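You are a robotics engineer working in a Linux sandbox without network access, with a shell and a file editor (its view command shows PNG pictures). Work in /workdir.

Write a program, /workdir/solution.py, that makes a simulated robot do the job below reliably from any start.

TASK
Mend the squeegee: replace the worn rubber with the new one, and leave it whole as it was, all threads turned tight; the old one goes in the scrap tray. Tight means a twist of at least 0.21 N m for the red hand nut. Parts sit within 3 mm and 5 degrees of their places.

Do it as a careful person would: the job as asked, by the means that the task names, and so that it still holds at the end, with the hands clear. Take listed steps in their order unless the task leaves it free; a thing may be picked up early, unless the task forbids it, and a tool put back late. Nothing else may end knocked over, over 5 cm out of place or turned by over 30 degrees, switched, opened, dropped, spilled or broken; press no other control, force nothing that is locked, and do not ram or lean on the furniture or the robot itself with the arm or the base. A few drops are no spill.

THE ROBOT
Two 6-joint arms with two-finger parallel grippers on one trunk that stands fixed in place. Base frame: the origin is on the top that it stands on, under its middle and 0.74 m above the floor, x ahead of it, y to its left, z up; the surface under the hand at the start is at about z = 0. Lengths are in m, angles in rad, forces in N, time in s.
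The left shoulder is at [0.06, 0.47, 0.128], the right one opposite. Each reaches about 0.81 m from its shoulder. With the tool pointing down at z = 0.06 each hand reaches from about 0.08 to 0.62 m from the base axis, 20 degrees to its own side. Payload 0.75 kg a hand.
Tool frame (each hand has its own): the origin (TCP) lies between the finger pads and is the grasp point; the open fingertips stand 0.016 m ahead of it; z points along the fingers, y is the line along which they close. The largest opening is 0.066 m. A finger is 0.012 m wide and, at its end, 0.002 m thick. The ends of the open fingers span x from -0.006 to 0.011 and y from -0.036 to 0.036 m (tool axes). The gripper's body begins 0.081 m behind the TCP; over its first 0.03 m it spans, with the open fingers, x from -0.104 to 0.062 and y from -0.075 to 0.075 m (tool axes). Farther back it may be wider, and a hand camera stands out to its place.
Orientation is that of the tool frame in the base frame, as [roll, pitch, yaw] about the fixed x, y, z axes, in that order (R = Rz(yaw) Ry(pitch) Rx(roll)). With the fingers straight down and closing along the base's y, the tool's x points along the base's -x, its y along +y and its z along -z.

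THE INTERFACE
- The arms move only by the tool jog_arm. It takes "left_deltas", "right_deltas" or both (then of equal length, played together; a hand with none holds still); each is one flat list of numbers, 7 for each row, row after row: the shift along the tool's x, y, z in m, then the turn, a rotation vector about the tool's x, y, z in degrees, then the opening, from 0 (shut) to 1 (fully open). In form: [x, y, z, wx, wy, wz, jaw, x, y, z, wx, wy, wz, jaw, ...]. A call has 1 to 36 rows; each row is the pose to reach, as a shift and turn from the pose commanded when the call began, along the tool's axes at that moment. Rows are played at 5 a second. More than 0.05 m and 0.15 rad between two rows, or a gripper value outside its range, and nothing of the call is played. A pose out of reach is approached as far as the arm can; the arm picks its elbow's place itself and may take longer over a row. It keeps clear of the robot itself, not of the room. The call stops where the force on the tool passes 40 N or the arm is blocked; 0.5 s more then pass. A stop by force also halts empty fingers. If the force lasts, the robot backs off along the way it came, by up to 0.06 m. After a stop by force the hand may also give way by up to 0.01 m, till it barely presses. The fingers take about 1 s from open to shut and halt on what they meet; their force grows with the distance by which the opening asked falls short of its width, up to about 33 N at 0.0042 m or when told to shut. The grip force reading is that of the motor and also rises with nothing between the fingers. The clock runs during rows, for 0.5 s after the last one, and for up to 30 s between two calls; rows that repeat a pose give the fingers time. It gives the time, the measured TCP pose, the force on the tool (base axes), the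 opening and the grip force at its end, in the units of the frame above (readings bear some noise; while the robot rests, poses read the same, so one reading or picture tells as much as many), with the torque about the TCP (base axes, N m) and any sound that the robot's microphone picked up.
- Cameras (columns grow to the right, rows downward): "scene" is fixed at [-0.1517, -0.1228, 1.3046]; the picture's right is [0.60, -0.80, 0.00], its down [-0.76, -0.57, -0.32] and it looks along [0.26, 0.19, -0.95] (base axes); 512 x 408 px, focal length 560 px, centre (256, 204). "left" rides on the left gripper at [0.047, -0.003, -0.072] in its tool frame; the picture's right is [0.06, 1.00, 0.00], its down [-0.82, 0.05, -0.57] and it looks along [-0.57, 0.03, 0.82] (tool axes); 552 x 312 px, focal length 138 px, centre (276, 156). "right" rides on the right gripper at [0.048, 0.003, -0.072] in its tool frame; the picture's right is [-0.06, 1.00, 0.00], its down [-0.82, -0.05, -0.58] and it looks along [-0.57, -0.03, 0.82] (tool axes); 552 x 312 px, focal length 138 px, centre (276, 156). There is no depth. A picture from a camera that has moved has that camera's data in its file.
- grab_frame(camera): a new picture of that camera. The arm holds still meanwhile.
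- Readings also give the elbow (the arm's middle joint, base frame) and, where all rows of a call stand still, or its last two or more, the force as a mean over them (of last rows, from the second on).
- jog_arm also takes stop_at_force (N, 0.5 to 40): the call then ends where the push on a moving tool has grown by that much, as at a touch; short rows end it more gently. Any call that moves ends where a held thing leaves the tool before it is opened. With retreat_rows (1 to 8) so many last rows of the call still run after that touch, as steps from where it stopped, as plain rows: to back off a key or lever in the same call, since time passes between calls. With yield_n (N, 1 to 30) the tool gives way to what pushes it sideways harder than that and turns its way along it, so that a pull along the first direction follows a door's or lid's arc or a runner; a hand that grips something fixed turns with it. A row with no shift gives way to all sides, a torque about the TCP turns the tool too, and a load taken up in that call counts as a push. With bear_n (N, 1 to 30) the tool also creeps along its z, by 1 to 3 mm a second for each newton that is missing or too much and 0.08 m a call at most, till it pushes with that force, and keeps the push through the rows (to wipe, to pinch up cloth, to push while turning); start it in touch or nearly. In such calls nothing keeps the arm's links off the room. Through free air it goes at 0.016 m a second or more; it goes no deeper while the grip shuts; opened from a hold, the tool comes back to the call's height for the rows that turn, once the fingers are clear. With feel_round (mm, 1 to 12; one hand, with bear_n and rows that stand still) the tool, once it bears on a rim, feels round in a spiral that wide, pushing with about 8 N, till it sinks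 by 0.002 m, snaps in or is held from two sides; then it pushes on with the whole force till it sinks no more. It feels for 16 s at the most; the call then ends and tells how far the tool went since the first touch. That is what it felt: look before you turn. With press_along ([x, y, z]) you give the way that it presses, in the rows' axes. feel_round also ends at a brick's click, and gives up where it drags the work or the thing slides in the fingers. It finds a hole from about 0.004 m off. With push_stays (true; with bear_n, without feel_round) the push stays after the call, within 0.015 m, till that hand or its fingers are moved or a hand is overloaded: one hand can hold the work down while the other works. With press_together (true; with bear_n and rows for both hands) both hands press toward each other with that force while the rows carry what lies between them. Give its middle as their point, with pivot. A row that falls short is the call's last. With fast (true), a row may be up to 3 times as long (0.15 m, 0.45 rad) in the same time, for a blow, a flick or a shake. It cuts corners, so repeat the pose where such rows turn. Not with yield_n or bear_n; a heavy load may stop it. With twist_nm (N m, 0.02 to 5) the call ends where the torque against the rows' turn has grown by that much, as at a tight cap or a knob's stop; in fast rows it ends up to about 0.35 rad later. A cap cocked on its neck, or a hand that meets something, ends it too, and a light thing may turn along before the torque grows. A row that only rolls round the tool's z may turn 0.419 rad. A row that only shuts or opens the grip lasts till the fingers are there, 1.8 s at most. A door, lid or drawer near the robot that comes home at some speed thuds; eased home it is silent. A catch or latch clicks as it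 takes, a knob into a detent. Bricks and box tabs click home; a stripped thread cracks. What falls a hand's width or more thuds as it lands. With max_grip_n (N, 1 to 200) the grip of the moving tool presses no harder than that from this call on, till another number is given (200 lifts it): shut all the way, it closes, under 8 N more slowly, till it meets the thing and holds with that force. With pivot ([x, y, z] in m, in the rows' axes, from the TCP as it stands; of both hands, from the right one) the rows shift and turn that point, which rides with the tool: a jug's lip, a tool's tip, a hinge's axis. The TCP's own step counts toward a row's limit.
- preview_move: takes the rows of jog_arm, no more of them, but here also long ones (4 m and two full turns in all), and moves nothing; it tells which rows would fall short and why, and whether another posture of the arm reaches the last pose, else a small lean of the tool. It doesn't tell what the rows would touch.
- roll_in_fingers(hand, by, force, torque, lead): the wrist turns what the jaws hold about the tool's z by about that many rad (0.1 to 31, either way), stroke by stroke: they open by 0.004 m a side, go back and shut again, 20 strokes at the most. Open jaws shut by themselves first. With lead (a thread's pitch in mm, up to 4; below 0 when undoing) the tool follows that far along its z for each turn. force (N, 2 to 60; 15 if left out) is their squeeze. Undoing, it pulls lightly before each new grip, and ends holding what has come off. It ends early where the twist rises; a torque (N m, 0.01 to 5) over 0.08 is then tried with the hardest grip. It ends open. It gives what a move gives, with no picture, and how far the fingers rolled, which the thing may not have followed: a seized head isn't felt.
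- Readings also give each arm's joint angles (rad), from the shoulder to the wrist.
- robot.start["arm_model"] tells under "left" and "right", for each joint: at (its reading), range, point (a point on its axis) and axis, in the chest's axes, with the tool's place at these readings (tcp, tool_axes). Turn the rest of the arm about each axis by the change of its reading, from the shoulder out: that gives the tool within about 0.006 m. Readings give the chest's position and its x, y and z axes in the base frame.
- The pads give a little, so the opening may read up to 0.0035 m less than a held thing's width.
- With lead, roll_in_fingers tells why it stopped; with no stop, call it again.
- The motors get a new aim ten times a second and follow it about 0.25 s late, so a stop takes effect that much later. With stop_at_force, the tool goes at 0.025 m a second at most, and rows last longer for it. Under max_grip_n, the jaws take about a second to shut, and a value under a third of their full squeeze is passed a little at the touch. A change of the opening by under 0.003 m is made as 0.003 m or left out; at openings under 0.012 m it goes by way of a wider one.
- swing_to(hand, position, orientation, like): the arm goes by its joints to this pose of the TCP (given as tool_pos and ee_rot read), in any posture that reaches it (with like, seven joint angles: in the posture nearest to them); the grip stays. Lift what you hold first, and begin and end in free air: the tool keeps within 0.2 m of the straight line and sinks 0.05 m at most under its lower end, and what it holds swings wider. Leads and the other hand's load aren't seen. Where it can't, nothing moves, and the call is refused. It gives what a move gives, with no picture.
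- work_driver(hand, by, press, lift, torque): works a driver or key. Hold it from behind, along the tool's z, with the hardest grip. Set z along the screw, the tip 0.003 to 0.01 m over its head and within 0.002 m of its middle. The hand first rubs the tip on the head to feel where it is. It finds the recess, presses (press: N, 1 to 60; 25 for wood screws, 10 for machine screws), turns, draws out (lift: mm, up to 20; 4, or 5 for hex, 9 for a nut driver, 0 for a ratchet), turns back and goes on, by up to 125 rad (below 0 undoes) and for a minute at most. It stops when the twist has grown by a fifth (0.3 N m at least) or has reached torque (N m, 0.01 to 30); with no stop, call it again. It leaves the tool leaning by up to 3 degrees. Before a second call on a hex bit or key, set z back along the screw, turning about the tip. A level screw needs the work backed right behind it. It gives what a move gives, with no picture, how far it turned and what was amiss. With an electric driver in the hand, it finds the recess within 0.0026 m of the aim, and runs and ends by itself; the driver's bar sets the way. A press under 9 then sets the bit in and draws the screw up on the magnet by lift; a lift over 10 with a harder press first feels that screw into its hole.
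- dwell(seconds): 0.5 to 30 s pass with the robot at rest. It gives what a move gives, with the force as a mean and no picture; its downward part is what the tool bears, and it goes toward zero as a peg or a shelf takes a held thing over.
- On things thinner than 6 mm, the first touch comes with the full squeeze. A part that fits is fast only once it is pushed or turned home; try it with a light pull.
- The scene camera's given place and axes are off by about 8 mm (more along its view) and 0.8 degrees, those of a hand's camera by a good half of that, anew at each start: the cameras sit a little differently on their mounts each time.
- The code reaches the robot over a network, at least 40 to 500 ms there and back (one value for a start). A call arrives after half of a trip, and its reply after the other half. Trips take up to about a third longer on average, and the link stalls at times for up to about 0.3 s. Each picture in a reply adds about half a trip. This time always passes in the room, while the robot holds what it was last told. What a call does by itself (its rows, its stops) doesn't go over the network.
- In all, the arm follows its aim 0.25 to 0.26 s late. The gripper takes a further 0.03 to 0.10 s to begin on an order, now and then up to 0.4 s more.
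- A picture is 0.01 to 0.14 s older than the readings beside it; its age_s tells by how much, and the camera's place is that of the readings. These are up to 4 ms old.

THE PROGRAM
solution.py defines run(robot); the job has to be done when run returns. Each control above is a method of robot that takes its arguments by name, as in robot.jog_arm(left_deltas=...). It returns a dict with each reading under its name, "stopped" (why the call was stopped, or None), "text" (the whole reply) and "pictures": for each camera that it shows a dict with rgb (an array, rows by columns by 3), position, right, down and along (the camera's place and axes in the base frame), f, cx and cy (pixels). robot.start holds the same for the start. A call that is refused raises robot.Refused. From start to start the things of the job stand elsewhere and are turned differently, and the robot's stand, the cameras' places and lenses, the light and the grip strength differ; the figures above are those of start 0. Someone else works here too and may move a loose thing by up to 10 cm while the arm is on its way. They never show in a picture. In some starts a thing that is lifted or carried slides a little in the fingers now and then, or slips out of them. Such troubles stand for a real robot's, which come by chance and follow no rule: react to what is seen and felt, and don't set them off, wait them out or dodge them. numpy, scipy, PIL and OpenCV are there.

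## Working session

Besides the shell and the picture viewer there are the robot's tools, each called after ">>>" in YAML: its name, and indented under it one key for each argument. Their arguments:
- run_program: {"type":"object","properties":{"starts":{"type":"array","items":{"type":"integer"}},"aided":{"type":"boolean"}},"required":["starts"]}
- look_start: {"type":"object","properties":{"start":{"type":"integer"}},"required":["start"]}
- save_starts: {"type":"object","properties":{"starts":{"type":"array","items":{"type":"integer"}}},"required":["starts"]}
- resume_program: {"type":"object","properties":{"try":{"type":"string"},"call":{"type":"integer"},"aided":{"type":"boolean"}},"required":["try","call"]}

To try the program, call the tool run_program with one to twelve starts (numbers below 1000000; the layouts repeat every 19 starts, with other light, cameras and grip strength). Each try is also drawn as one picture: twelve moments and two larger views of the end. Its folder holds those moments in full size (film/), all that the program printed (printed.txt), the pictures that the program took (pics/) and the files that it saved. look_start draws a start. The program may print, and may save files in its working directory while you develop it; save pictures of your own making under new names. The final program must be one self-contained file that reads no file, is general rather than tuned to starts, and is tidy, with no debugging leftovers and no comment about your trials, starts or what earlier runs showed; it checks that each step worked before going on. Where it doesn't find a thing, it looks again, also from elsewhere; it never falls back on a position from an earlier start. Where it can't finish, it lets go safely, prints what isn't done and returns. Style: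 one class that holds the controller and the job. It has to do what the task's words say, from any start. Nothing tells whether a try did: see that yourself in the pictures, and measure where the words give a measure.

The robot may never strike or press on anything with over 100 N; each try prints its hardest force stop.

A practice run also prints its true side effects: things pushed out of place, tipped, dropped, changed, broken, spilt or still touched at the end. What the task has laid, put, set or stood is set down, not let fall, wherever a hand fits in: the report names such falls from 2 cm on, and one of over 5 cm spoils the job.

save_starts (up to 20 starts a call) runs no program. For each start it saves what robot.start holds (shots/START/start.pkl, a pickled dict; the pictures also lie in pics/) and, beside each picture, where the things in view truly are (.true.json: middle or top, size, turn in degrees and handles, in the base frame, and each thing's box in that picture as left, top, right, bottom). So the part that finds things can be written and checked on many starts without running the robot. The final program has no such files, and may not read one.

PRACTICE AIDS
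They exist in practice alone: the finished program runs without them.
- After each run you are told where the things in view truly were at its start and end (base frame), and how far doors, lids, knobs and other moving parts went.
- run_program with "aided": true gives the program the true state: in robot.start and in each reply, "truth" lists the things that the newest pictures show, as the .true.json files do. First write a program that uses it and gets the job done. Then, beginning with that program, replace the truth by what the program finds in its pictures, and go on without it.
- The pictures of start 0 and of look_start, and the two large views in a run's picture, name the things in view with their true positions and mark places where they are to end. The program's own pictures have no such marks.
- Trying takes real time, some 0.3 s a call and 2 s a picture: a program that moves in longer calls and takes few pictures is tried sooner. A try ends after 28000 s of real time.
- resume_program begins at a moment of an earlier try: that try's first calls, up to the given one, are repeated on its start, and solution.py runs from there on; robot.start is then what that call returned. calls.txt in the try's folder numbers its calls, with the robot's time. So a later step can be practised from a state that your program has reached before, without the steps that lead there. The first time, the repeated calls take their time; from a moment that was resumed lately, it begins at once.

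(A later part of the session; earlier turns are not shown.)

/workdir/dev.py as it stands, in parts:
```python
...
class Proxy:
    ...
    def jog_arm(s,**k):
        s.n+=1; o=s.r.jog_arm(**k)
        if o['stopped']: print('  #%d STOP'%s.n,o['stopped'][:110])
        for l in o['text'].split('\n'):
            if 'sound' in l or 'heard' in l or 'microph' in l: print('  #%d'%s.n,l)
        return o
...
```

```bash
cd /workdir; grep "AT clamp" runs/021_start1/dev.txt | head -3; sed -n '/STEP put_on clamp/,/FAIL/p' runs/021_start1/dev.txt | cut -c1-200 | head -24
```

```text
  AT clamp bar [140.9 -79.7   6. ] -0.0 ('true', [0.141, -0.075, 0.013], -91.0, 1)
  AT clamp bar [140.7 -79.5   6. ] 0.0 ('true', [0.141, -0.075, 0.006], -91.0, 0)
  AT clamp bar [87.  -5.1  6. ] 0.0 ('true', [0.089, 0.0, 0.006], -91.0, 0)
#358 t=632 STEP put_on clamp bar
  #362 v079.1 r identify [-0.1  0.1  0.5] [0.1 0.  0.2] crade 0.86/0.85 hande 0.87/0.73 leftt 0.91/0.91 trayy 0.83/0.68 new r 0.92/0.50 clamr 0.96/0.94
  AT clamp bar [140.7 -79.5   6. ] 0.0 ('true', [0.141, -0.075, 0.006], -91.0, 0)
  plan clamp bar ('right', np.float64(90.0), np.float64(-0.0))
  #365 v080.1 r still_there [-0.8 -0.1  0.2] [-0.   0.1 -0. ] crade 0.75/0.29 hande 0.91/0.88 leftt 0.87/0.82 trayy 0.67/0.67 new r 0.88/0.87 clamr 0.95/0.76
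  #369 v081.1 r still_there [ 0.2 -0.1 -0.6] [0.1 0.  0.1] crade 0.94/0.00 hande 0.89/0.78 leftt 0.87/0.78 trayy 0.76/0.62 new r 0.94/0.71 clamr 0.08/0.03
  #373 v082.1 r identify [ 0.  -0.2  0.4] [0.1 0.  0.1] crade 0.76/0.75 hande 0.89/0.79 leftt 0.91/0.91 trayy 0.82/0.55 new r 0.94/0.50 clamr 0.18/0.00
  #373 v082.2 r identify [ 0.  -0.1 -0.1] [ 0.2 -0.1  0.1] crade 0.76/0.75 hande 0.89/0.80 leftt 0.91/0.91 trayy 0.82/0.60 new r 0.93/0.50 clamr 0.98/0.95
  #373 v082.3 r identify [ 0.  -0.2  0.4] [0.1 0.  0.1] crade 0.76/0.75 hande 0.89/0.79 leftt 0.91/0.91 trayy 0.82/0.55 new r 0.93/0.50 clamr 0.00/0.00
  #375 v083.1 r identify [-0.2  0.1  0.1] [ 0.1  0.  -0.1] crade 0.92/0.87 hande 0.90/0.87 leftt 0.89/0.89 trayy 0.73/0.59 new r 0.94/0.87 clamr 0.97/0.94
  AT clamp bar [87.  -5.1  6. ] 0.0 ('true', [0.089, 0.0, 0.006], -91.0, 0)
  plan clamp bar ('right', np.float64(90.0), np.float64(-0.0))
  #378 v084.1 r still_there [-0.3  0.2 -0.4] [0.  0.  0.1] crade 0.95/0.00 hande 0.93/0.72 leftt 0.90/0.89 trayy 0.90/0.89 new r 0.95/0.00 clamr 0.97/0.92
  #383 v085.1 r still_there [-0.   0.2  0.2] [-0.1 -0.  -0. ] crade 0.94/0.00 hande 0.87/0.81 leftt 0.90/0.88 trayy 0.71/0.55 new r 0.93/0.00 clamr 0.96/0.94
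  #387 sink left 10.5 [ 0.4  0.3 10.5] [ 0.  -0.1 -0.2] [0.2, -0.1, 3.5]
  #387 t=685 FAIL ['put_on', 'bring', 'pick']
#388 t=687 STEP put_on clamp bar
  #391 v086.1 r identify [-0.2 -0.3  0.6] [ 0.2 -0.   0. ] crade 0.91/0.88 hande 0.89/0.82 leftt 0.89/0.89 trayy 0.86/0.84 new r 0.90/0.87 clamr 0.97/0.95
  AT clamp bar [86.9 -5.2  6. ] 0.0 ('true', [0.089, 0.0, 0.006], -91.0, 0)
  plan clamp bar ('right', np.float64(90.0), np.float64(-0.0))
  #394 v087.1 r still_there [-0.3 -0.2 -0.3] [-0.1  0.   0.1] crade 0.95/0.00 hande 0.95/0.78 leftt 0.90/0.89 trayy 0.90/0.89 new r 0.95/0.00 clamr 0.98/0.92
  #398 v088.1 r still_there [ 0.1  0.3 -0.1] [-0.1  0.   0. ] crade 0.94/0.00 hande 0.90/0.86 leftt 0.90/0.88 trayy 0.84/0.82 new r 0.93/0.00 clamr 0.96/0.88
  #400 sink left 18.2 [ 0.5  0.2 18.2] [-0.1  0.2  0. ] [1.1, 1.9, 3.1]
  #400 t=708 FAIL ['put_on', 'bring', 'pick']
```

View /workdir/runs/021_start1/film.png

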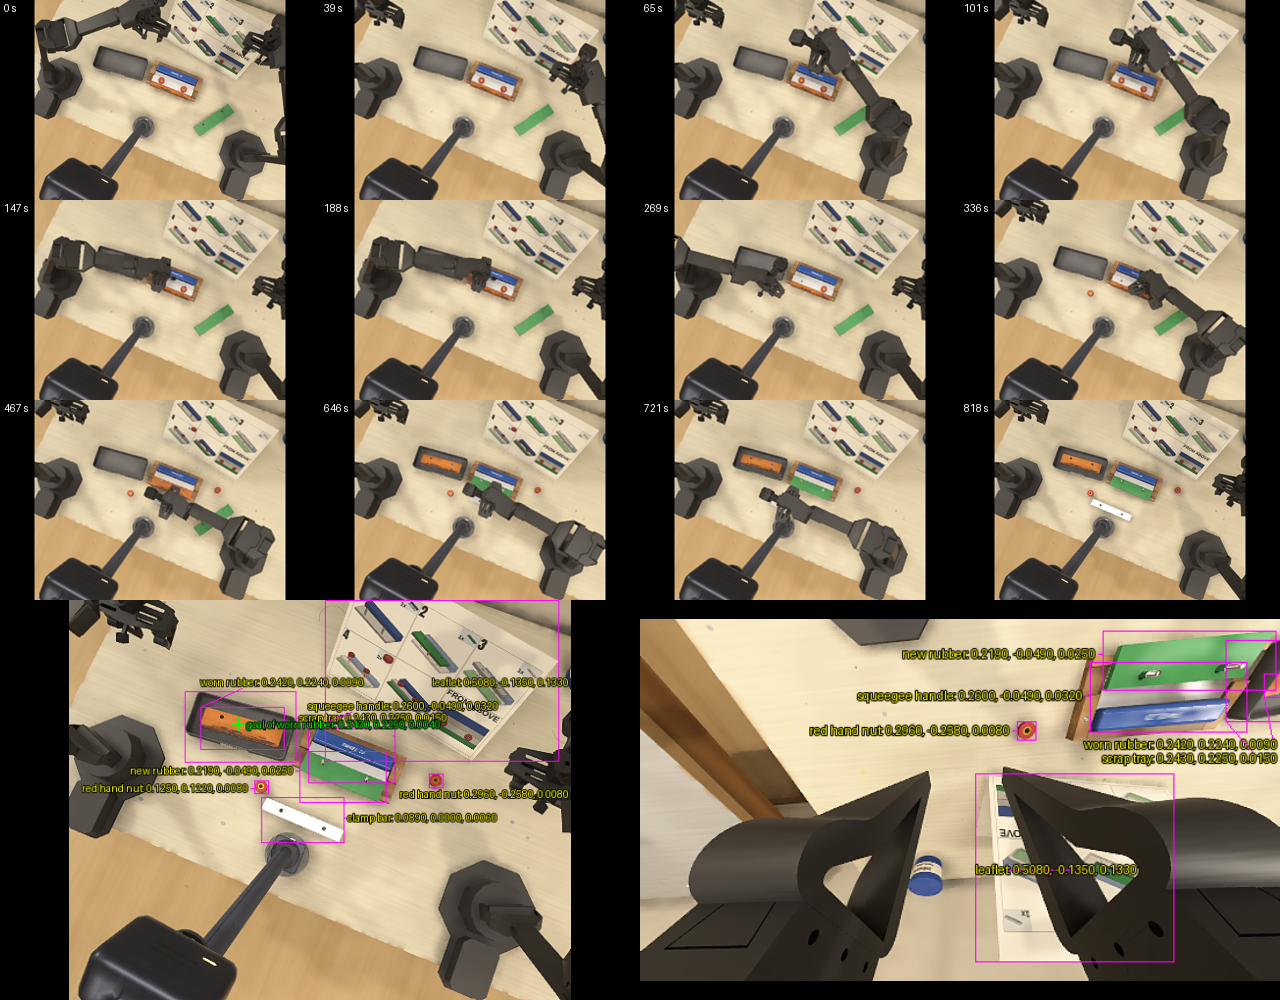

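```bash
cd /workdir && cat > solution.py <<'EOF'
import sys; sys.path.insert(0,'/workdir')
from mend import *
def run(robot):
    s=robot.start; print({k:v for k,v in s.items() if k not in('pictures','truth','arm_model','text')}); print(s['text'][:1500])
    for d in (.003,.006):
        o=robot.jog_arm(right_deltas=[0,0,d,0,0,0,.66]*2); print(o['text'][:900],'\n')
    o=robot.preview_move(right_deltas=[0,0,.01,0,0,0,.66]); print(o)
    o=robot.preview_move(right_deltas=[0,0,-.01,0,0,0,.66, 0,.03,0,0,0,0,.66, 0,-.03,0,0,0,0,.66]); print(o)
EOF
```

```text
(no output)
```

>>> resume_program:
  try: "021_start1"
  call: 385

```text
start 1: the program ran to its end; ended at 686 s after 4 calls; force stops 0; side effects: none; picture: runs/022_start1/film.png
truly, at the start (base frame, m): new rubber middle [0.157, -0.292, 0.005], turned -34.0 degrees; clamp bar middle [0.23, -0.05, 0.035], turned -90.0 degrees; red hand nut middle [0.23, 0.005, 0.049], turned -90.0 degrees; red hand nut middle [0.23, -0.105, 0.049], turned -90.0 degrees; worn rubber middle [0.218, -0.05, 0.025], turned -90.0 degrees; scrap tray top [0.243, 0.225, 0.004], turned -84.0 degrees; squeegee handle middle [0.26, -0.05, 0.032], turned -90.0 degrees; leaflet middle [0.508, -0.135, 0.133], turned -100.0 degrees; scrap tray middle [0.243, 0.225, 0.015], turned -84.0 degrees; blue ink tub middle [0.68, -0.51, 0.04], turned -78.0 degrees
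truly, at the end (base frame, m): new rubber middle [0.219, -0.049, 0.025], turned -90.0 degrees; clamp bar middle [0.089, 0.0, 0.006], turned -91.0 degrees; red hand nut middle [0.125, 0.122, 0.008], turned -48.0 degrees; red hand nut middle [0.296, -0.258, 0.008], turned -57.0 degrees; worn rubber middle [0.242, 0.224, 0.009], turned -84.0 degrees; scrap tray top [0.243, 0.225, 0.004], turned -84.0 degrees; squeegee handle middle [0.26, -0.049, 0.032], turned -90.0 degrees; scrap tray middle [0.243, 0.225, 0.015], turned -84.0 degrees; leaflet middle [0.508, -0.135, 0.133], turned -100.0 degrees
, 0.2562]
left_ee_rot: [-3.14, 0.051, -3.131]
left_ft_force: [0.3, -0.2, -0.8]
left_moment: [0.0, 0.02, -0.01]
left_width: 0.0602
left_grasp_force: 0.2
left_joint angles: [0.389, -0.4, 0.0, 1.878, -0.019, 1.618, 0.398]
left_elbow: [0.0028, 0.493, 0.4281]
right_tool_pos: [0.0918, 0.0034, 0.0278]
right_ee_rot: [-3.129, -0.007, -1.478]
right_ft_force: [0.4, 3.0, 2.9]
right_moment: [-0.13, 0.04, 0.08]
right_width: 0.0439
right_grasp_force: 0.1
right_joint angles: [1.51, 0.536, 0.0, 1.477, -0.016, 1.134, -0.148]
right_elbow: [0.0731, -0.266, 0.356]
right joints allow a turn about the tool's z of: [2.793, 0.0]
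chest position: [0.0, -0.0, 0.1279]
chest axes: [[1.0, 0.0, 0.0], [0.0, 1.0, 0.0], [0.0, 0.0, 1.0]] 

t: 684.9
left_tool_pos: [0.2893, 0.38, 0.2562]
left_ee_rot: [-3.14, 0.051, -3.131]
left_ft_force: [-0.3, -0.5, 0.2]
left_moment: [0.02, 0.0, -0.04]
left_width: 0.0602
left_grasp_force: 0.0
left_joint angles: [0.389, -0.4, 0.0, 1.878, -0.019, 1.618, 0.398]
left_elbow: [0.0028, 0.493, 0.4281]
right_tool_pos: [0.0919, 0.0032, 0.0276]
right_ee_rot: [-3.129, -0.007, -1.478]
right_ft_force: [-0.8, 2.6, 3.9]
right_moment: [-0.12, 0.05, 0.09]
right_width: 0.0439
right_grasp_force: 0.0
right_joint angles: [1.51, 0.536, 0.0, 1.478, -0.016, 1.134, -0.148]
right_elbow: [0.0731, -0.266, 0.356]
right hand out of reach, approached as far as the arm can: row 1 (row 1: the arm would meet the robot's body; short by 0.006 m and 0.0 rad)
right joints allow a turn about the tool's z of: [2.793, 0.0]
chest position: [0.0, -0.0, 0.1279]
chest axes: [[1.0, 0.0, 0.0], [0.0, 1.0, 0.0], [0.0, 0.0, 1.0]] 

{'stopped': None, 'text': "right hand would fall short: row 1 (row 1: the arm would meet the robot's body; short by 0.01 m and 0.0 rad; no clear posture reaches the last pose from here; it does with the tool turned by [-0.192, 0.175, 0.0] rad about the base axes)", 'right hand would fall short': "row 1 (row 1: the arm would meet the robot's body; short by 0.01 m and 0.0 rad; no clear posture reaches the last pose from here; it does with the tool turned by [-0.192, 0.175, 0.0] rad about the base axes)", 'pictures': {}}
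{'stopped': None, 'text': "right hand would fall short: row 2 (row 2: the arm would meet the robot's body; short by 0.028 m and 0.0 rad; another posture of the arm reaches the last pose)", 'right hand would fall short': "row 2 (row 2: the arm would meet the robot's body; short by 0.028 m and 0.0 rad; another posture of the arm reaches the last pose)", 'pictures': {}}
```

```bash
cd /workdir && ls && cat build.sh && wc -l src/* dev.py && cat src/a_geom.py src/b_vision.py
```

```text
__pycache__
build.sh
core.py
ctl.py
dev.py
lab.py
mend.py
montage.py
pics
replay.py
runs
shots
solution.py
src
start0
sub.py
tmp
vis.py
zoom.py
#!/bin/bash
# build.sh [final]
cd /workdir && cat src/a_geom.py src/b_vision.py src/c_arm.py src/d_see.py src/e_job.py > mend.py
if [ "$1" = final ]; then cp mend.py solution.py; else printf "import sys; sys.path.insert(0,'/workdir')\nfrom dev import run\n" > solution.py; fi
python3 -c "import mend"
  164 src/a_geom.py
  194 src/b_vision.py
  244 src/c_arm.py
  193 src/d_see.py
  349 src/e_job.py
   73 dev.py
 1217 total
"""Replaces the worn rubber of a squeegee with the new one.

The hand cameras match simple solid models to the edges in their pictures. Each match places the things
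and also teaches a Kalman filter how far the hand truly lies from where its motors read it.
"""
from itertools import product
from types import SimpleNamespace

import cv2
import numpy as np
from scipy.linalg import block_diag
from scipy.ndimage import uniform_filter1d
from scipy.optimize import least_squares
from scipy.spatial import ConvexHull
from scipy.spatial.transform import Rotation

MM, DEG = 1e-3, np.pi / 180
RANDOM = np.random.default_rng(0)


# Poses are 4 x 4 matrices; a small motion is a shift and a rotation vector, both in base axes.

def spin(vector):
    return cv2.Rodrigues(np.array(vector, float))[0]


def pose(position=(0, 0, 0), rotation=np.eye(3)):
    T = np.eye(4)
    T[:3, :3], T[:3, 3] = rotation, position
    return T


def flat(x, y, z=0, yaw=0):
    return pose((x, y, z), spin((0, 0, yaw)))


def downward(x, y, z, yaw=0, lean=0):
    """A tool pose with the fingers down, leaning about the line along which they close."""
    return flat(x, y, z, yaw) @ pose(rotation=spin((0, np.pi + lean, 0)))


def lifted(T, height):
    return pose((0, 0, height)) @ T


def heading(T):
    return np.arctan2(-T[0, 1], T[1, 1])


def apply(T, points):
    return points @ T[:3, :3].T + T[:3, 3]


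def inv(T):
    return pose(-T[:3, :3].T @ T[:3, 3], T[:3, :3].T)


def nudged(T, motion, pivot=None):
    pivot = T[:3, 3] if pivot is None else pivot
    R = spin(motion[3:])
    return pose(pivot + motion[:3] - R @ pivot, R) @ T


def gap(A, B):
    """The motion that takes B to A."""
    return np.concatenate([A[:3, 3] - B[:3, 3], cv2.Rodrigues(A[:3, :3] @ B[:3, :3].T)[0].ravel()])


def size(vector):
    return np.linalg.norm(vector, axis=-1)


def leeway(xy, yaw=0, z=0, tilt=0):
    """Standard deviations of a pose, from millimetres and degrees."""
    return np.array([xy * MM, xy * MM, z * MM, tilt * DEG, tilt * DEG, yaw * DEG])


# Models, in millimetres. A stuff's tint is its log red/green and log blue/green against the table, and their spread.

TINTS = {'table': (0, 0, .06), 'wood': (.30, -.36, .1), 'blue': (-.45, .85, .15), 'metal': (-.02, .13, .1),
         'mirror': (.1, 0, .3), 'orange': (.45, -.45, .25), 'green': (-.65, -.3, .15), 'red': (1, .1, .2),
         'brass': (.25, -.7, .2), 'grey': (-.04, .2, .08), 'hole': (0, .1, .7), 'hand': (0, .1, .1)}
STUFFS = list(TINTS)


def solid(stuff, corners, traced=True):
    """A convex solid: its planes, and its edges with the two planes that meet in each."""
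    corners = np.array(corners, float) * MM
    hull = ConvexHull(corners)
    planes, face = np.unique(hull.equations.round(7), axis=0, return_inverse=True)
    face = face.ravel()
    edges = np.array([(*np.delete(hull.simplices[i], k), face[i], face[j]) for i, row in enumerate(hull.neighbors)
                      for k, j in enumerate(row) if i < j and face[i] != face[j]])
    return dict(stuff=STUFFS.index(stuff), planes=planes, edges=corners[edges[:, :2]], faces=edges[:, 2:], traced=traced)


def box(stuff, xs, ys, zs, traced=True):
    return solid(stuff, [(x, y, z) for x in xs for y in ys for z in zs], traced)


def drum(stuff, x, y, zs, radius, sides=16):
    angles = np.arange(sides) * 2 * np.pi / sides
    return solid(stuff, [(x + radius * np.cos(a), y + radius * np.sin(a), z) for a in angles for z in zs])


def ridge(stuff, xs, ys, zs, radius):
    """A box with its upper edges rounded."""
    arc = np.radians([0, 30, 60, 90])
    ball = np.array([(np.cos(a) * np.cos(b), np.sin(a) * np.cos(b), np.sin(b)) for a in arc for b in arc])
    top = np.vstack([(xs[i], ys[j], zs[1]) + radius * (ball - 1) * (2 * i - 1, 2 * j - 1, 1) for i, j in np.ndindex(2, 2)])
    return solid(stuff, np.vstack([top, top * (1, 1, 0) + (0, 0, zs[0])]))


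def plate(xs, ys, zs):
    return [box('metal', xs, ys, (zs[1] - .05, zs[1])), box('mirror', xs, ys, (zs[0], zs[1] - .05), False)]


def holes(top, x=0):
    return [drum('hole', x, y, (top - .01, top + .05), 5) for y in (-55, 55)]


def rubber(stuff, width=50):
    return [box(stuff, (-12 - width / 2, -12 + width / 2), (-100, 100), (0, 9))] + holes(9, 12 * (width / 50 - 1))


def trough(half_width, half_length, height, radius):
    arc = np.radians([0, 30, 60, 90])
    rim = np.c_[half_width + radius * (np.cos(arc) - 1), half_length + radius * (np.sin(arc) - 1)]
    return [solid('grey', [(i * x, j * y, z) for x, y in rim for i, j, z in product((1, -1), (1, -1), (0, height))])]


def fingers(width):
    """The gripper at this opening, as far as it hides things from its own camera."""
    finger = [(8.9, 0, 12.3), (-1.1, 0, 12.3), (8.9, 2, 12.3), (-1.1, 2, 12.3), (17.4, 0, -28.7), (17.4, 20.5, -28.7),
              (-18.1, 0, -33.7), (-18.1, 20, -33.7), (-28, 0, -58.7), (19, 0, -58.7), (19, 40, -58.7)]
    carriage = [(x, y, z) for y in (0, 45) for x, z in [(17, -29), (23, -38), (25, -48), (25, -66), (-26, -66)]]
    return [solid('hand', (np.array(part) + (0, width / MM / 2, 0)) * (1, side, 1), False)
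            for part in (finger, carriage) for side in (1, -1)] + [box('hand', (-104, 10), (-75, 75), (-110, -76), False)]


NUT = [drum('red', 0, 0, (6, 16), 14.7, 24), drum('brass', 0, 0, (0, 16.05), 7.5)]
SHAPES = {
    'cradle': [box('wood', (-28.1, 89.8), (-125, 125), (.5, 12)), box('wood', (-28.1, -16.2), (-125, 125), (.5, 17)),
               box('wood', (20.1, 89.8), (101.3, 125), (12, 23.6)), box('wood', (20.1, 89.8), (-125, -101.3), (12, 23.6)),
               box('wood', (76.3, 89.8), (-101.3, 101.3), (12, 23.6))],
    'handle': plate((-15, 75), (-100, 100), (12, 20)) + [ridge('blue', (40, 75), (-100, 100), (20, 37.4), 6.1)]
    + [drum('mirror', 0, y, (20, 52), 3.5) for y in (-55, 55)],
    'worn rubber': rubber('orange'), 'new rubber': rubber('green'),
    'clamp bar': plate((-15, 15), (-100, 100), (0, 12)) + holes(12),
    'left nut': NUT, 'right nut': NUT, 'tray': trough(55, 125, 30, 10)}
BOUNDS = {name: np.percentile(np.vstack([s['edges'] for s in solids]), (0, 100), axis=(0, 1))
          for name, solids in SHAPES.items()}
NUTS = ('left nut', 'right nut')

# Each part's place on the handle, whose frame lies at table level midway between the studs.
SEATS = {'worn rubber': flat(0, 0, .020), 'new rubber': flat(0, 0, .020), 'clamp bar': flat(0, 0, .029),
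         'left nut': flat(0, .055, .041), 'right nut': flat(0, -.055, .041)}
STUD_TOP, PITCH, THREAD = .052, 1.25 * MM, 7.5 * MM
TRAY_FLOOR = .004

# What to search a picture for: stuff, the middle of its top face in the thing's frame, and that face's size.
MARKS = {'handle': ('blue', (.057, 0, .034), (.035, .2)), 'tray': ('grey', (0, 0, .02), (.11, .25)),
         'worn rubber': ('orange', (-.012, 0, .009), (.05, .2)), 'new rubber': ('green', (-.012, 0, .009), (.05, .2)),
         'clamp bar': ('metal', (0, 0, .012), (.03, .2)), **dict.fromkeys(NUTS, ('red', (0, 0, .014), (.028, .028)))}


# Pictures. A view holds a camera's pose T, focal length f, centre c and the picture rgb.

def project(view, points):
    local = apply(inv(view['T']), points)
    return local[..., :2] / np.maximum(local[..., 2:], 1e-4) * view['f'] + view['c']


def sample(image, pixels):
    pixels = (pixels - .5).astype(np.float32)
    return cv2.remap(image, pixels[..., 0], pixels[..., 1], cv2.INTER_LINEAR, borderMode=cv2.BORDER_REPLICATE)


def in_frame(view, pixels):
    return ((pixels > 3) & (pixels < np.array(view['rgb'].shape[1::-1]) - 3)).all(-1)


def tint(rgb):
    level = np.log(rgb + 12)
    return level[..., ::2] - level[..., 1:2]


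def cast(view, pixels, bodies):
    """Depth and stuff of what the bodies show at these pixels."""
    rays = np.c_[(pixels - view['c']) / view['f'], np.ones(len(pixels))]
    depth, stuff = np.full(len(rays), 1e9), np.zeros(len(rays), int)
    for body in bodies:
        camera = inv(body['T']) @ view['T']
        for s in body['solids']:
            normals = s['planes'][:, :3]
            slope = rays @ (normals @ camera[:3, :3]).T
            cut = -(normals @ camera[:3, 3] + s['planes'][:, 3]) / np.where(abs(slope) < 1e-12, 1e-12, slope)
            near, far = np.where(slope < 0, cut, 0).max(1), np.where(slope >= 0, cut, 1e9).min(1)
            hit = (near > 0) & (near < far) & (near < depth)
            depth[hit], stuff[hit] = near[hit], s['stuff']
    return depth, stuff


def outline(view, bodies):
    """Points on the visible edges of the bodies, with the stuffs expected on their two sides."""
    marks = []
    for k, body in enumerate(bodies):
        eye = apply(inv(body['T']), view['T'][:3, 3])
        for s in body['solids']:
            if not s['traced']:
                continue
            front = (s['planes'][:, :3] @ eye + s['planes'][:, 3] > 0)[s['faces']]
            edges = apply(body['T'], s['edges'][front[:, 0] != front[:, 1]])
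            ends = project(view, edges)
            for (a, b), count in zip(edges, np.minimum(size(ends[:, 1] - ends[:, 0]) / 3 + .75, 80).astype(int)):
                way = (b - a) / size(b - a)
                lengthwise = abs(way @ body['T'][:3, 1]) > .7
                marks += [(*(a + (b - a) * (i + .5) / count), *way, k, s['stuff'], lengthwise) for i in range(count)]
    marks = np.reshape(marks, (-1, 9))
    marks = marks[in_frame(view, project(view, marks[:, :3]))]
    point, (who, own, lengthwise) = marks[:, :3], marks[:, 6:].T.astype(int)
    pixel, distance = project(view, point), apply(inv(view['T']), point)[:, 2]
    tangent = project(view, point + 1e-4 * marks[:, 3:6]) - pixel
    tangent /= size(tangent)[:, None] + 1e-12
    normal = tangent[:, ::-1] * (1, -1)
    depth, stuff = cast(view, np.vstack([pixel + k * normal for k in (0, -2.5, -.4, .4, 2.5)]), bodies)
    stuff = stuff.reshape(5, len(point))
    keep = ((distance > .01) & (depth[:len(point)] > distance - .002) & (stuff != STUFFS.index('hand')).all(0)
            & (stuff[1] == stuff[2]) & (stuff[2] != stuff[3]) & (stuff[3] == stuff[4]) & (stuff[2:4] == own).any(0))
    found = dict(point=point, who=who, lengthwise=lengthwise > 0, pixel=pixel, distance=distance, tangent=tangent,
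                 normal=normal, sides=stuff[2:4].T)
    return {key: value[keep] for key, value in found.items()}


def likeness(edge, change):
    """How well changes of tint across the outline points, a row for each point, agree with the expected ones."""
    sides = np.array(list(TINTS.values()))[edge['sides']]
    wanted = (sides[:, 1, :2] - sides[:, 0, :2])[:, None]
    return np.exp(-(size(change - wanted) / (size(sides[:, :, 2])[:, None] + .3 * size(wanted))) ** 2 / 2)


def contrast(colours, edge, shifts, width):
    """A rough count of the outline points that lie on a fitting edge, for each column of shifts in the picture."""
    pixels, across = edge['pixel'][:, None] + shifts, width * edge['normal'][:, None]
    change = sample(colours, pixels + across) - sample(colours, pixels - across)
    return (likeness(edge, change[..., :2]) * np.clip(size(change) / .15 - .3, 0, 1)).sum(0)


def edge_scores(view, edge, reach):
    """Places half a pixel apart across each outline point, and how well each shows the edge."""
    offsets = np.arange(-reach - 3, reach + 3.01, .5)
    line = edge['pixel'][:, None] + offsets[:, None] * edge['normal'][:, None]
    rgb = sum(sample(view['rgb'], line + k * edge['tangent'][:, None]) for k in (-1, 0, 1)) / 3
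    slope = size(rgb[:, 2:] - rgb[:, :-2])[:, 4:-4]
    before, peak, after = slope[:, :-2], slope[:, 1:-1], slope[:, 2:]
    place = offsets[6:-6] + np.clip(.25 * (before - after) / np.minimum(before - 2 * peak + after, -1e-6), -.25, .25)
    tints = tint(uniform_filter1d(rgb, 3, axis=1))
    sharp = np.clip((peak - 4) / 10, 0, 1) * (peak >= before) * (peak > after)
    return place, sharp * likeness(edge, tints[:, 10:-2] - tints[:, 2:-10])


def flow(view, edge, bodies, pivot):
    """How the outline points move in the picture with a motion of the camera and one of each body."""
    slopes = np.concatenate([np.tile(np.eye(2) * view['f'], (len(edge['who']), 1, 1)),
                             (view['c'] - edge['pixel'])[..., None]], 2)
    slopes = slopes / edge['distance'][:, None, None] @ view['T'][:3, :3].T

    def about(centre):
        return np.concatenate([slopes, np.cross((edge['point'] - centre)[:, None], slopes)], 2)

    held = np.array([body['held'] for body in bodies])[edge['who'], None, None]
    return np.concatenate([-about(pivot) * ~held] + [about(body['T'][:3, 3]) * (edge['who'] == k)[:, None, None]
                                                     for k, body in enumerate(bodies)], 2)


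def fit(view, bodies, covariance, pivot):
    """Moves the camera (about the pivot) and the bodies, each within its leeway, till outlines and picture agree."""
    roots = [np.kron(np.eye(2), body['axes']) * body['leeway'] for body in bodies]
    spread = block_diag(covariance, *[root @ root.T for root in roots]) + 1e-14 * np.eye(6 * len(bodies) + 6)
    prior, root = np.linalg.inv(spread), np.linalg.cholesky(spread)
    blocks = [slice(k, k + 6) for k in range(0, len(spread), 6)]
    colours = cv2.GaussianBlur(np.dstack([tint(view['rgb']), np.log(view['rgb'].mean(2) + 12)]), (0, 0), .8)
    x, camera, placed = np.zeros(len(spread)), view, bodies
    for tolerance, scales in ((3.5, (1, .5)), (2.5, (.5, .2)), (2.5, ()), (1.8, ()), (1.2, ()), (.8, ()), (.6, ())):
        edge = outline(camera, placed)
        if not len(edge['who']):
            return None
        motion = flow(camera, edge, placed, pivot + x[:3])
        J = np.einsum('ni,nij->nj', edge['normal'], motion)
        change = np.zeros(len(x))
        for scale, block in product(scales, blocks):
            doubt = size(J @ root[:, block]) * scale
            if doubt.max() > 1.5:
                draws = np.vstack([change, change + scale * RANDOM.standard_normal((400, 6)) @ root[:, block].T])
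                part = np.flatnonzero(doubt > .01)
                shifts = (motion[part] @ draws.T).transpose(0, 2, 1)
                worth = contrast(colours, {key: value[part] for key, value in edge.items()}, shifts, tolerance)
                change = draws[(worth - ((draws + x) @ prior * (draws + x)).sum(1) / 2).argmax()]
        if not scales:
            place, score = edge_scores(view, edge, int(2 * tolerance + 1.5))
            for _ in range(4):
                off = place - (J @ change)[:, None]
                weight = score / (1 + (off / tolerance) ** 2) ** 2 / max(tolerance, 1) ** 2
                best = np.arange(len(J)), weight.argmax(1)
                information = J.T * weight[best] @ J + prior
                change = np.linalg.solve(information, J.T @ (weight * place)[best] - prior @ x)
        x += change
        camera = dict(view, T=nudged(view['T'], x[:6], pivot))
        placed = [dict(body, T=nudged(nudged(body['T'], x[block]), x[:6] * body['held'], pivot))
                  for block, body in zip(blocks[1:], bodies)]
    return dict(edge, off=off[best], good=(abs(off[best]) < 1) & (score[best] > .15), bodies=placed, error=x[:6],
                covariance=np.linalg.inv(information)[:6, :6])


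def search(view, name, level):
    """Likely poses of a thing lying at this level, by its colour and size, the likeliest first."""
    stuff, middle, extent = MARKS[name]
    cell = .003
    grid = np.stack(np.meshgrid(np.arange(-.06, .56, cell), np.arange(-.66, .66, cell), level + middle[2],
                                indexing='ij'), -1)[:, :, 0]
    pixels = project(view, grid)
    offset = grid - view['T'][:3, 3]
    seen = in_frame(view, pixels) & (sample(view['blind'], pixels) < .5) & (size(offset) < -2.6 * offset[..., 2])
    if seen.sum() < 500:
        return []
    rgb = sample(view['rgb'], pixels)
    light = rgb.mean(2)
    table = np.median(rgb[seen & (light >= np.median(light[seen]))], axis=0)
    *wanted, spread = TINTS[stuff]
    like = np.exp(-(size(tint(rgb) - tint(table) - wanted) / (spread + .3 * size(wanted))) ** 2 / 2)
    if stuff == 'grey':
        like = np.clip((.72 - light / table.mean()) / .15, 0, 1) * np.sqrt(like)
    elif stuff == 'metal':
        like = np.clip(((tint(rgb) - tint(table))[..., 1] - .02) / .06, 0, 1) * (like > .3) * (light > .35 * table.mean())
    like = like * seen
    span = np.arange(-50, 51) * cell
    span = span[abs(span) < size(extent) / 2 + .015]
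    offsets = np.stack(np.meshgrid(span, span, indexing='ij'), -1)
    yaws = np.arange(0, np.pi, 5 * DEG) if extent[1] > extent[0] else [0]
    scores = []
    for yaw in yaws:
        beyond = (abs(offsets @ spin((0, 0, yaw))[:2, :2]) - np.array(extent) / 2).max(2)
        inside, around = beyond < 0, (beyond > .004) & (beyond < .015)
        scores.append(sum(cv2.filter2D(image, -1, part / part.sum(), borderType=cv2.BORDER_CONSTANT)
                          for image, part in ((1.5 * like - .5 * seen, inside), (-like, around))))
    best, turn = np.max(scores, 0), np.argmax(scores, 0)
    poses, floor = [], max(.15, best.max() / 2)
    while best.max() > floor and len(poses) < 3:
        peak = np.unravel_index(best.argmax(), best.shape)
        poses.append(flat(*grid[peak], yaws[turn[peak]]) @ pose(-np.array(middle)))
        best[size(grid - grid[peak]) < extent[1] / 2 + .01] = 0
    return poses


def turned(name, T, angle=np.pi):
    """The thing's pose after a turn about the middle of its mark."""
    middle = pose(MARKS[name][1])
    return T @ middle @ flat(0, 0, 0, angle) @ inv(middle)
```

```bash
cd /workdir && cat src/c_arm.py
```

```text
# The robot.

SIDES = {'left': 1, 'right': -1}
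JOINTS = [0, 1, 3, 4, 5, 6]
SLACK = np.array([3.5, 9, 6, 2.5, 1.5, 5]) * 1e-3      # how far each joint's aim must lead before it moves
WOBBLE = np.array([.0009] * 3 + [.004] * 3)            # the part of the hand's error that changes from place to place
OPEN, WRIST = .0659, 2.9
CRUISE = .088                                          # at this height hand and load clear all that lies on the table
FAR = .34                                              # the table beyond is left to the leaflet
POSTS = [((0, 0), .05), ((.06, .47), .1), ((.06, -.47), .1)]
TIP = np.array([3.85, 0, 12.3]) * MM
FINGER_EDGES = np.array([[[8.7, 2.05, 12.3], [17, 20.1, -28.7]], [[8.7, 0, 12.3], [-1, .1, 12.3]],
                         [[-1, .1, 12.3], [-17.95, 4.83, -33.7]]]) * MM
HAND_BODY = np.array([(-104, 40, -85), (-104, -40, -85), (80, 30, -75), (80, -30, -75), (0, 75, -85), (0, -75, -85)]) * MM
SLIDE = np.array([4 * MM, .7 * MM, 3 * MM, DEG, 5 * DEG, DEG])      # how a held thing may have shifted, in tool axes
TIGHT = .21


class Mender:
    """Controls the two arms, one at a time, and does the job. A step that fails raises RuntimeError."""

    def __init__(self, robot):
        self.robot, self.now = robot, robot.start
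        self.arms = [self.new_arm(name, side, robot.start) for name, side in SIDES.items()]
        # For each arm: joint offsets, a shift and a wobble. Last: shift and turn of the frame that the cradle defines.
        spread = np.r_[.015, .01, .01, .04, .025, .055, [.003] * 3, [.0007] * 3, [.004] * 3]
        self.error, self.doubt = np.zeros(33), np.diag(np.r_[spread, spread, 1e-4, 1e-4, 1e-4] ** 2)
        self.anchor = np.array([.25, 0, 0])
        self.at = {}            # poses of the things that are known; that of the held one is in the tool frame
        self.lost = {}          # where things that have to be found again were last seen
        self.booked = {}        # table room kept free for a thing
        self.gripped = None     # what the fingers are shut on
        self.held = None        # the same, once it is lifted
        for self.arm in self.arms:
            self.observe(self.error_map(self.arm, self.joints())[:3], np.zeros(3), np.eye(3) * .005 ** 2)

    @staticmethod
    def new_arm(name, side, start):
        """An arm's model and state. The right arm's joints are counted the way of the left one's."""
        model, sense = start['arm_model'][name], np.array([side, 1, 1, side, 1, side])
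        zero, axes, points, limits = (np.array(model[key])[JOINTS] for key in ('at', 'axis', 'point', 'range'))
        tool = pose(model['tcp'], Rotation.from_matrix(np.transpose(model['tool_axes'])).as_matrix())
        return SimpleNamespace(name=name, side=side, sense=sense, zero=sense * zero, axes=sense[:, None] * axes,
                               points=points, limits=limits, tool=tool, chest=pose(start['chest position']),
                               foot=points[0, :2], first=15 * (side < 0), jaw=1.0, lead=np.zeros(6), way=np.zeros(6),
                               slack=SLACK.copy(), mount=None, blind=None, eye=np.eye(4), parked=False)

    # Where the hand is

    def reading(self, key):
        return self.now[f'{self.arm.name}_{key}']

    def read_pose(self):
        return pose(self.reading('tool_pos'), Rotation.from_euler('xyz', self.reading('ee_rot')).as_matrix())

    @staticmethod
    def forward(arm, angles):
        """The tool's pose as the motors would read it, and its Jacobian."""
        T, axes, points = arm.chest, [], []
        for angle, axis, point in zip(angles - arm.zero, arm.axes, arm.points):
            axes.append(T[:3, :3] @ axis)
            points.append(apply(T, point))
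            R = spin(axes[-1] * angle)
            T = pose(points[-1] - R @ points[-1], R) @ T
        T = T @ arm.tool
        return T, np.hstack([np.cross(axes, T[:3, 3] - np.array(points)), axes]).T

    def inverse(self, arm, T, angles):
        for _ in range(25):
            reached, J = self.forward(arm, angles)
            miss = gap(T, reached)
            if abs(miss).max() < 1e-5:
                return angles
            change = np.linalg.solve(J.T @ J + 1e-7 * np.eye(6), J.T @ miss)
            angles = angles + change * min(1, .4 / abs(change).max())
        raise RuntimeError('a pose is out of reach')

    def joints(self):
        return self.inverse(self.arm, self.read_pose(), self.arm.sense * np.array(self.reading('joint angles'))[JOINTS])

    def error_map(self, arm, angles):
        """How the filter's state moves the true tool away from the read one."""
        T, J = self.forward(arm, angles)
        H = np.zeros((6, 33))
        H[:, arm.first:arm.first + 15] = np.c_[J, np.eye(6)[:, :3], np.eye(6)]
        H[:2, 30:32] = np.eye(2)
        H[:, 32] = np.r_[np.cross((0, 0, 1), T[:3, 3] - self.anchor), 0, 0, 1]
        return H

    def observe(self, H, surprise, noise):
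        gain = self.doubt @ H.T @ np.linalg.inv(H @ self.doubt @ H.T + noise)
        self.error, self.doubt = self.error + gain @ surprise, self.doubt - gain @ H @ self.doubt

    def tool(self):
        return nudged(self.read_pose(), self.error_map(self.arm, self.joints()) @ self.error)

    def aim(self, arm, T, angles):
        """Joint readings at which the tool truly is at T."""
        for _ in range(2):
            angles = self.inverse(arm, nudged(T, -self.error_map(arm, angles) @ self.error), angles)
        return angles

    def posture(self, arm, T):
        """As aim, but with the elbow up and all joints within their range."""
        out = (T[:3, 3] - .2 * T[:3, 2])[:2] - arm.foot
        angles = np.array([-np.arctan2(out[1], out[0]), .2, 1.4, 0, 1.4, 0])
        across = self.forward(arm, angles)[0][:3, 0]
        angles[5] = np.arctan2(across @ T[:3, 1], across @ T[:3, 0])
        angles = self.aim(arm, T, angles)
        angles[5] = (angles[5] + np.pi) % (2 * np.pi) - np.pi
        if (angles < arm.limits[:, 0] + .03).any() or (angles > arm.limits[:, 1] - .03).any():
            raise RuntimeError('a pose is beyond the joints')
        return angles

    # Moving

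    def send(self, rows, **options):
        self.arm.parked = False
        deltas = [float(value) for row in rows for value in (*row, self.arm.jaw)]
        self.now = self.robot.jog_arm(**{f'{self.arm.name}_deltas': deltas}, **options)
        stopped = self.now['stopped']
        if stopped:
            self.arm.lead = np.zeros(6)
        if self.held and not self.grips(self.held):
            name, self.held = self.held, None
            self.lost[name] = self.tool() @ self.at.pop(name)
            raise RuntimeError(f'the {name} slipped out of the fingers')
        if stopped and 'twist_nm' not in options:
            raise RuntimeError(stopped)

    def play(self, aims):
        """Takes the arm through these joint aims, of which the first is the present one."""
        poses = [self.forward(self.arm, aims[0])[0]]
        for before, after in zip(aims, aims[1:] + aims[-1:]):
            move = gap(self.forward(self.arm, after)[0], poses[-1])
            parts = int(max(size(move[:3]) / .04, size(move[3:]) / .125)) + 1
            poses += [self.forward(self.arm, angles)[0] for angles in np.linspace(before, after, parts + 1)[1:]]
        for k in range(0, len(poses) - 1, 20):
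            moves = [gap(inv(poses[k]) @ T, np.eye(4)) for T in poses[k + 1:k + 21]]
            self.send([(*move[:3], *np.degrees(move[3:])) for move in moves])

    def step(self, goal, share=1.0, free=True):
        """One straight move towards the goal, each joint's aim leading by the slack of its friction."""
        arm, here, start = self.arm, self.tool(), self.joints()
        goal = nudged(here, gap(goal, here) * share) if share < 1 else goal
        end = self.posture(arm, goal)
        motion = np.r_[goal[:3, 3] - here[:3, 3], np.cross(here[:3, 2], goal[:3, 2])]
        count = int(max(size(motion[:3]) / .027, (abs(end - start)[[0, 3, 5]].sum() + size(motion[3:])) / .1)) + 1
        way_points, angles = [], start
        for k in range(1, count):
            angles = self.aim(arm, nudged(here, motion * k / count), angles)
            way_points.append(np.r_[angles[:5], start[5] + (end[5] - start[5]) * k / count])
        lead, aims = arm.lead, [start + arm.lead]
        for before, after in zip([start] + way_points, way_points + [end]):
            way = np.sign(after - before) * (abs(after - before) > np.array([5, 5, 5, 10, 10, 15]) * 1e-4)
            lead = np.where(way != 0, way * np.maximum(arm.slack, way * lead), lead)
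            aims.append(after + lead)
        self.play(aims)
        reached = self.joints()
        lead = aims[-1] - reached
        if free:
            moved = (way * (reached - start) > 1.5e-3) | (abs(after - before) > .01)
            learnt = np.clip(arm.slack + .15 * (way * lead - arm.slack), .6 * SLACK, 1.8 * SLACK)
            arm.slack = np.where(moved & (way * arm.way < 0) & (count == 1), learnt, arm.slack)
            lead = np.where(moved, way * arm.slack, np.clip(lead, -2.5 * arm.slack, 2.5 * arm.slack))
            arm.way = np.where(moved, way, arm.way)
        arm.lead = lead

    def settle(self, goal, tolerance=.001):
        for k in range(7):
            miss = gap(goal, self.tool())
            if size(miss[:3]) < tolerance and size(miss[3:]) < 12 * tolerance:
                return
            self.step(goal, share=.7 if k else 1)

    def rise(self):
        if self.tool()[2, 3] < CRUISE - .006:
            self.step(lifted(self.tool(), CRUISE - self.tool()[2, 3]))

    def travel(self, goal):
        """Goes up, across and to the goal, or to cruising height over it. A long load is turned where it has room."""
        self.rise()
        here, goal = self.tool(), lifted(goal, max(0, CRUISE - goal[2, 3]))
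        if self.held and self.held not in NUTS and abs(gap(goal, here)[5]) > 25 * DEG:
            places = [np.array([x, self.arm.side * y, CRUISE]) for x in (.2, .24) for y in np.arange(0, .31, .05)]
            place = min(places, key=lambda p: size(p - here[:3, 3]) + size(p - goal[:3, 3]) / 2)
            self.step(pose(place, here[:3, :3]))
            self.step(pose(place, goal[:3, :3]))
        self.step(goal)

    def sink(self, goal, depth=0.0, stride=.002):
        """Feels its way down till it is this deep under the goal or something bears the hand. Gives the height left."""
        height, owed, forces = self.tool()[2, 3] - goal[2, 3], 0, [2]
        for _ in range(60):
            if height < .0006 - depth:
                break
            asked = min(stride, height + depth + .0003)
            self.step(lifted(goal, height - asked), free=False)
            done = height - (self.tool()[2, 3] - goal[2, 3])
            height, force = height - done, self.reading('ft_force')[2]
            owed = max(0, asked - done) + (owed if done < asked / 2 else 0)
            if owed > .006 or (owed > .0025 and force > np.median(forces) + 4.5):
                break
            if done > asked / 2:
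                forces.append(force)
        return height

    def roll(self, to, lead=0.0, pace=.4, **options):
        """Rolls the wrist to this angle, following a thread of this lead. Gives the angle rolled, clockwise from above."""
        start = self.joints()[5]
        count = int(abs(start - to) / pace) + 1
        angles = np.r_[1:count + 1, count] * (start - to) / count
        self.arm.lead[5] = np.sign(to - start) * self.arm.slack[5]
        self.send([(0, 0, lead * angle / (2 * np.pi), 0, 0, np.degrees(angle)) for angle in angles], **options)
        return start - self.joints()[5]

    def jaws(self, width, **options):
        self.arm.jaw, self.gripped = min(1.0, width / OPEN), None
        self.send([(0,) * 6] * 3, **options)

    def grips(self, name):
        return -.005 < self.reading('width') - np.ptp(BOUNDS[name][:, 0]) < .003

    def park(self):
        if not self.arm.parked:
            self.travel(downward(.28, .38 * self.arm.side, .25))
            self.arm.parked = True

    def use(self, arm):
        """Makes this arm the working one, with the other out of its way."""
        for self.arm in self.arms:
            if self.arm is not arm:
                self.park()
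        self.arm = arm

    def nearest_arm(self, point):
        return min(self.arms, key=lambda arm: size(point[:2] - arm.foot))

    def facing(self, point, height):
        """The tool over a point, with its camera towards the shoulder."""
        out = point[:2] - self.arm.foot
        return downward(*point[:2], height, np.arctan2(out[1], out[0]))
```

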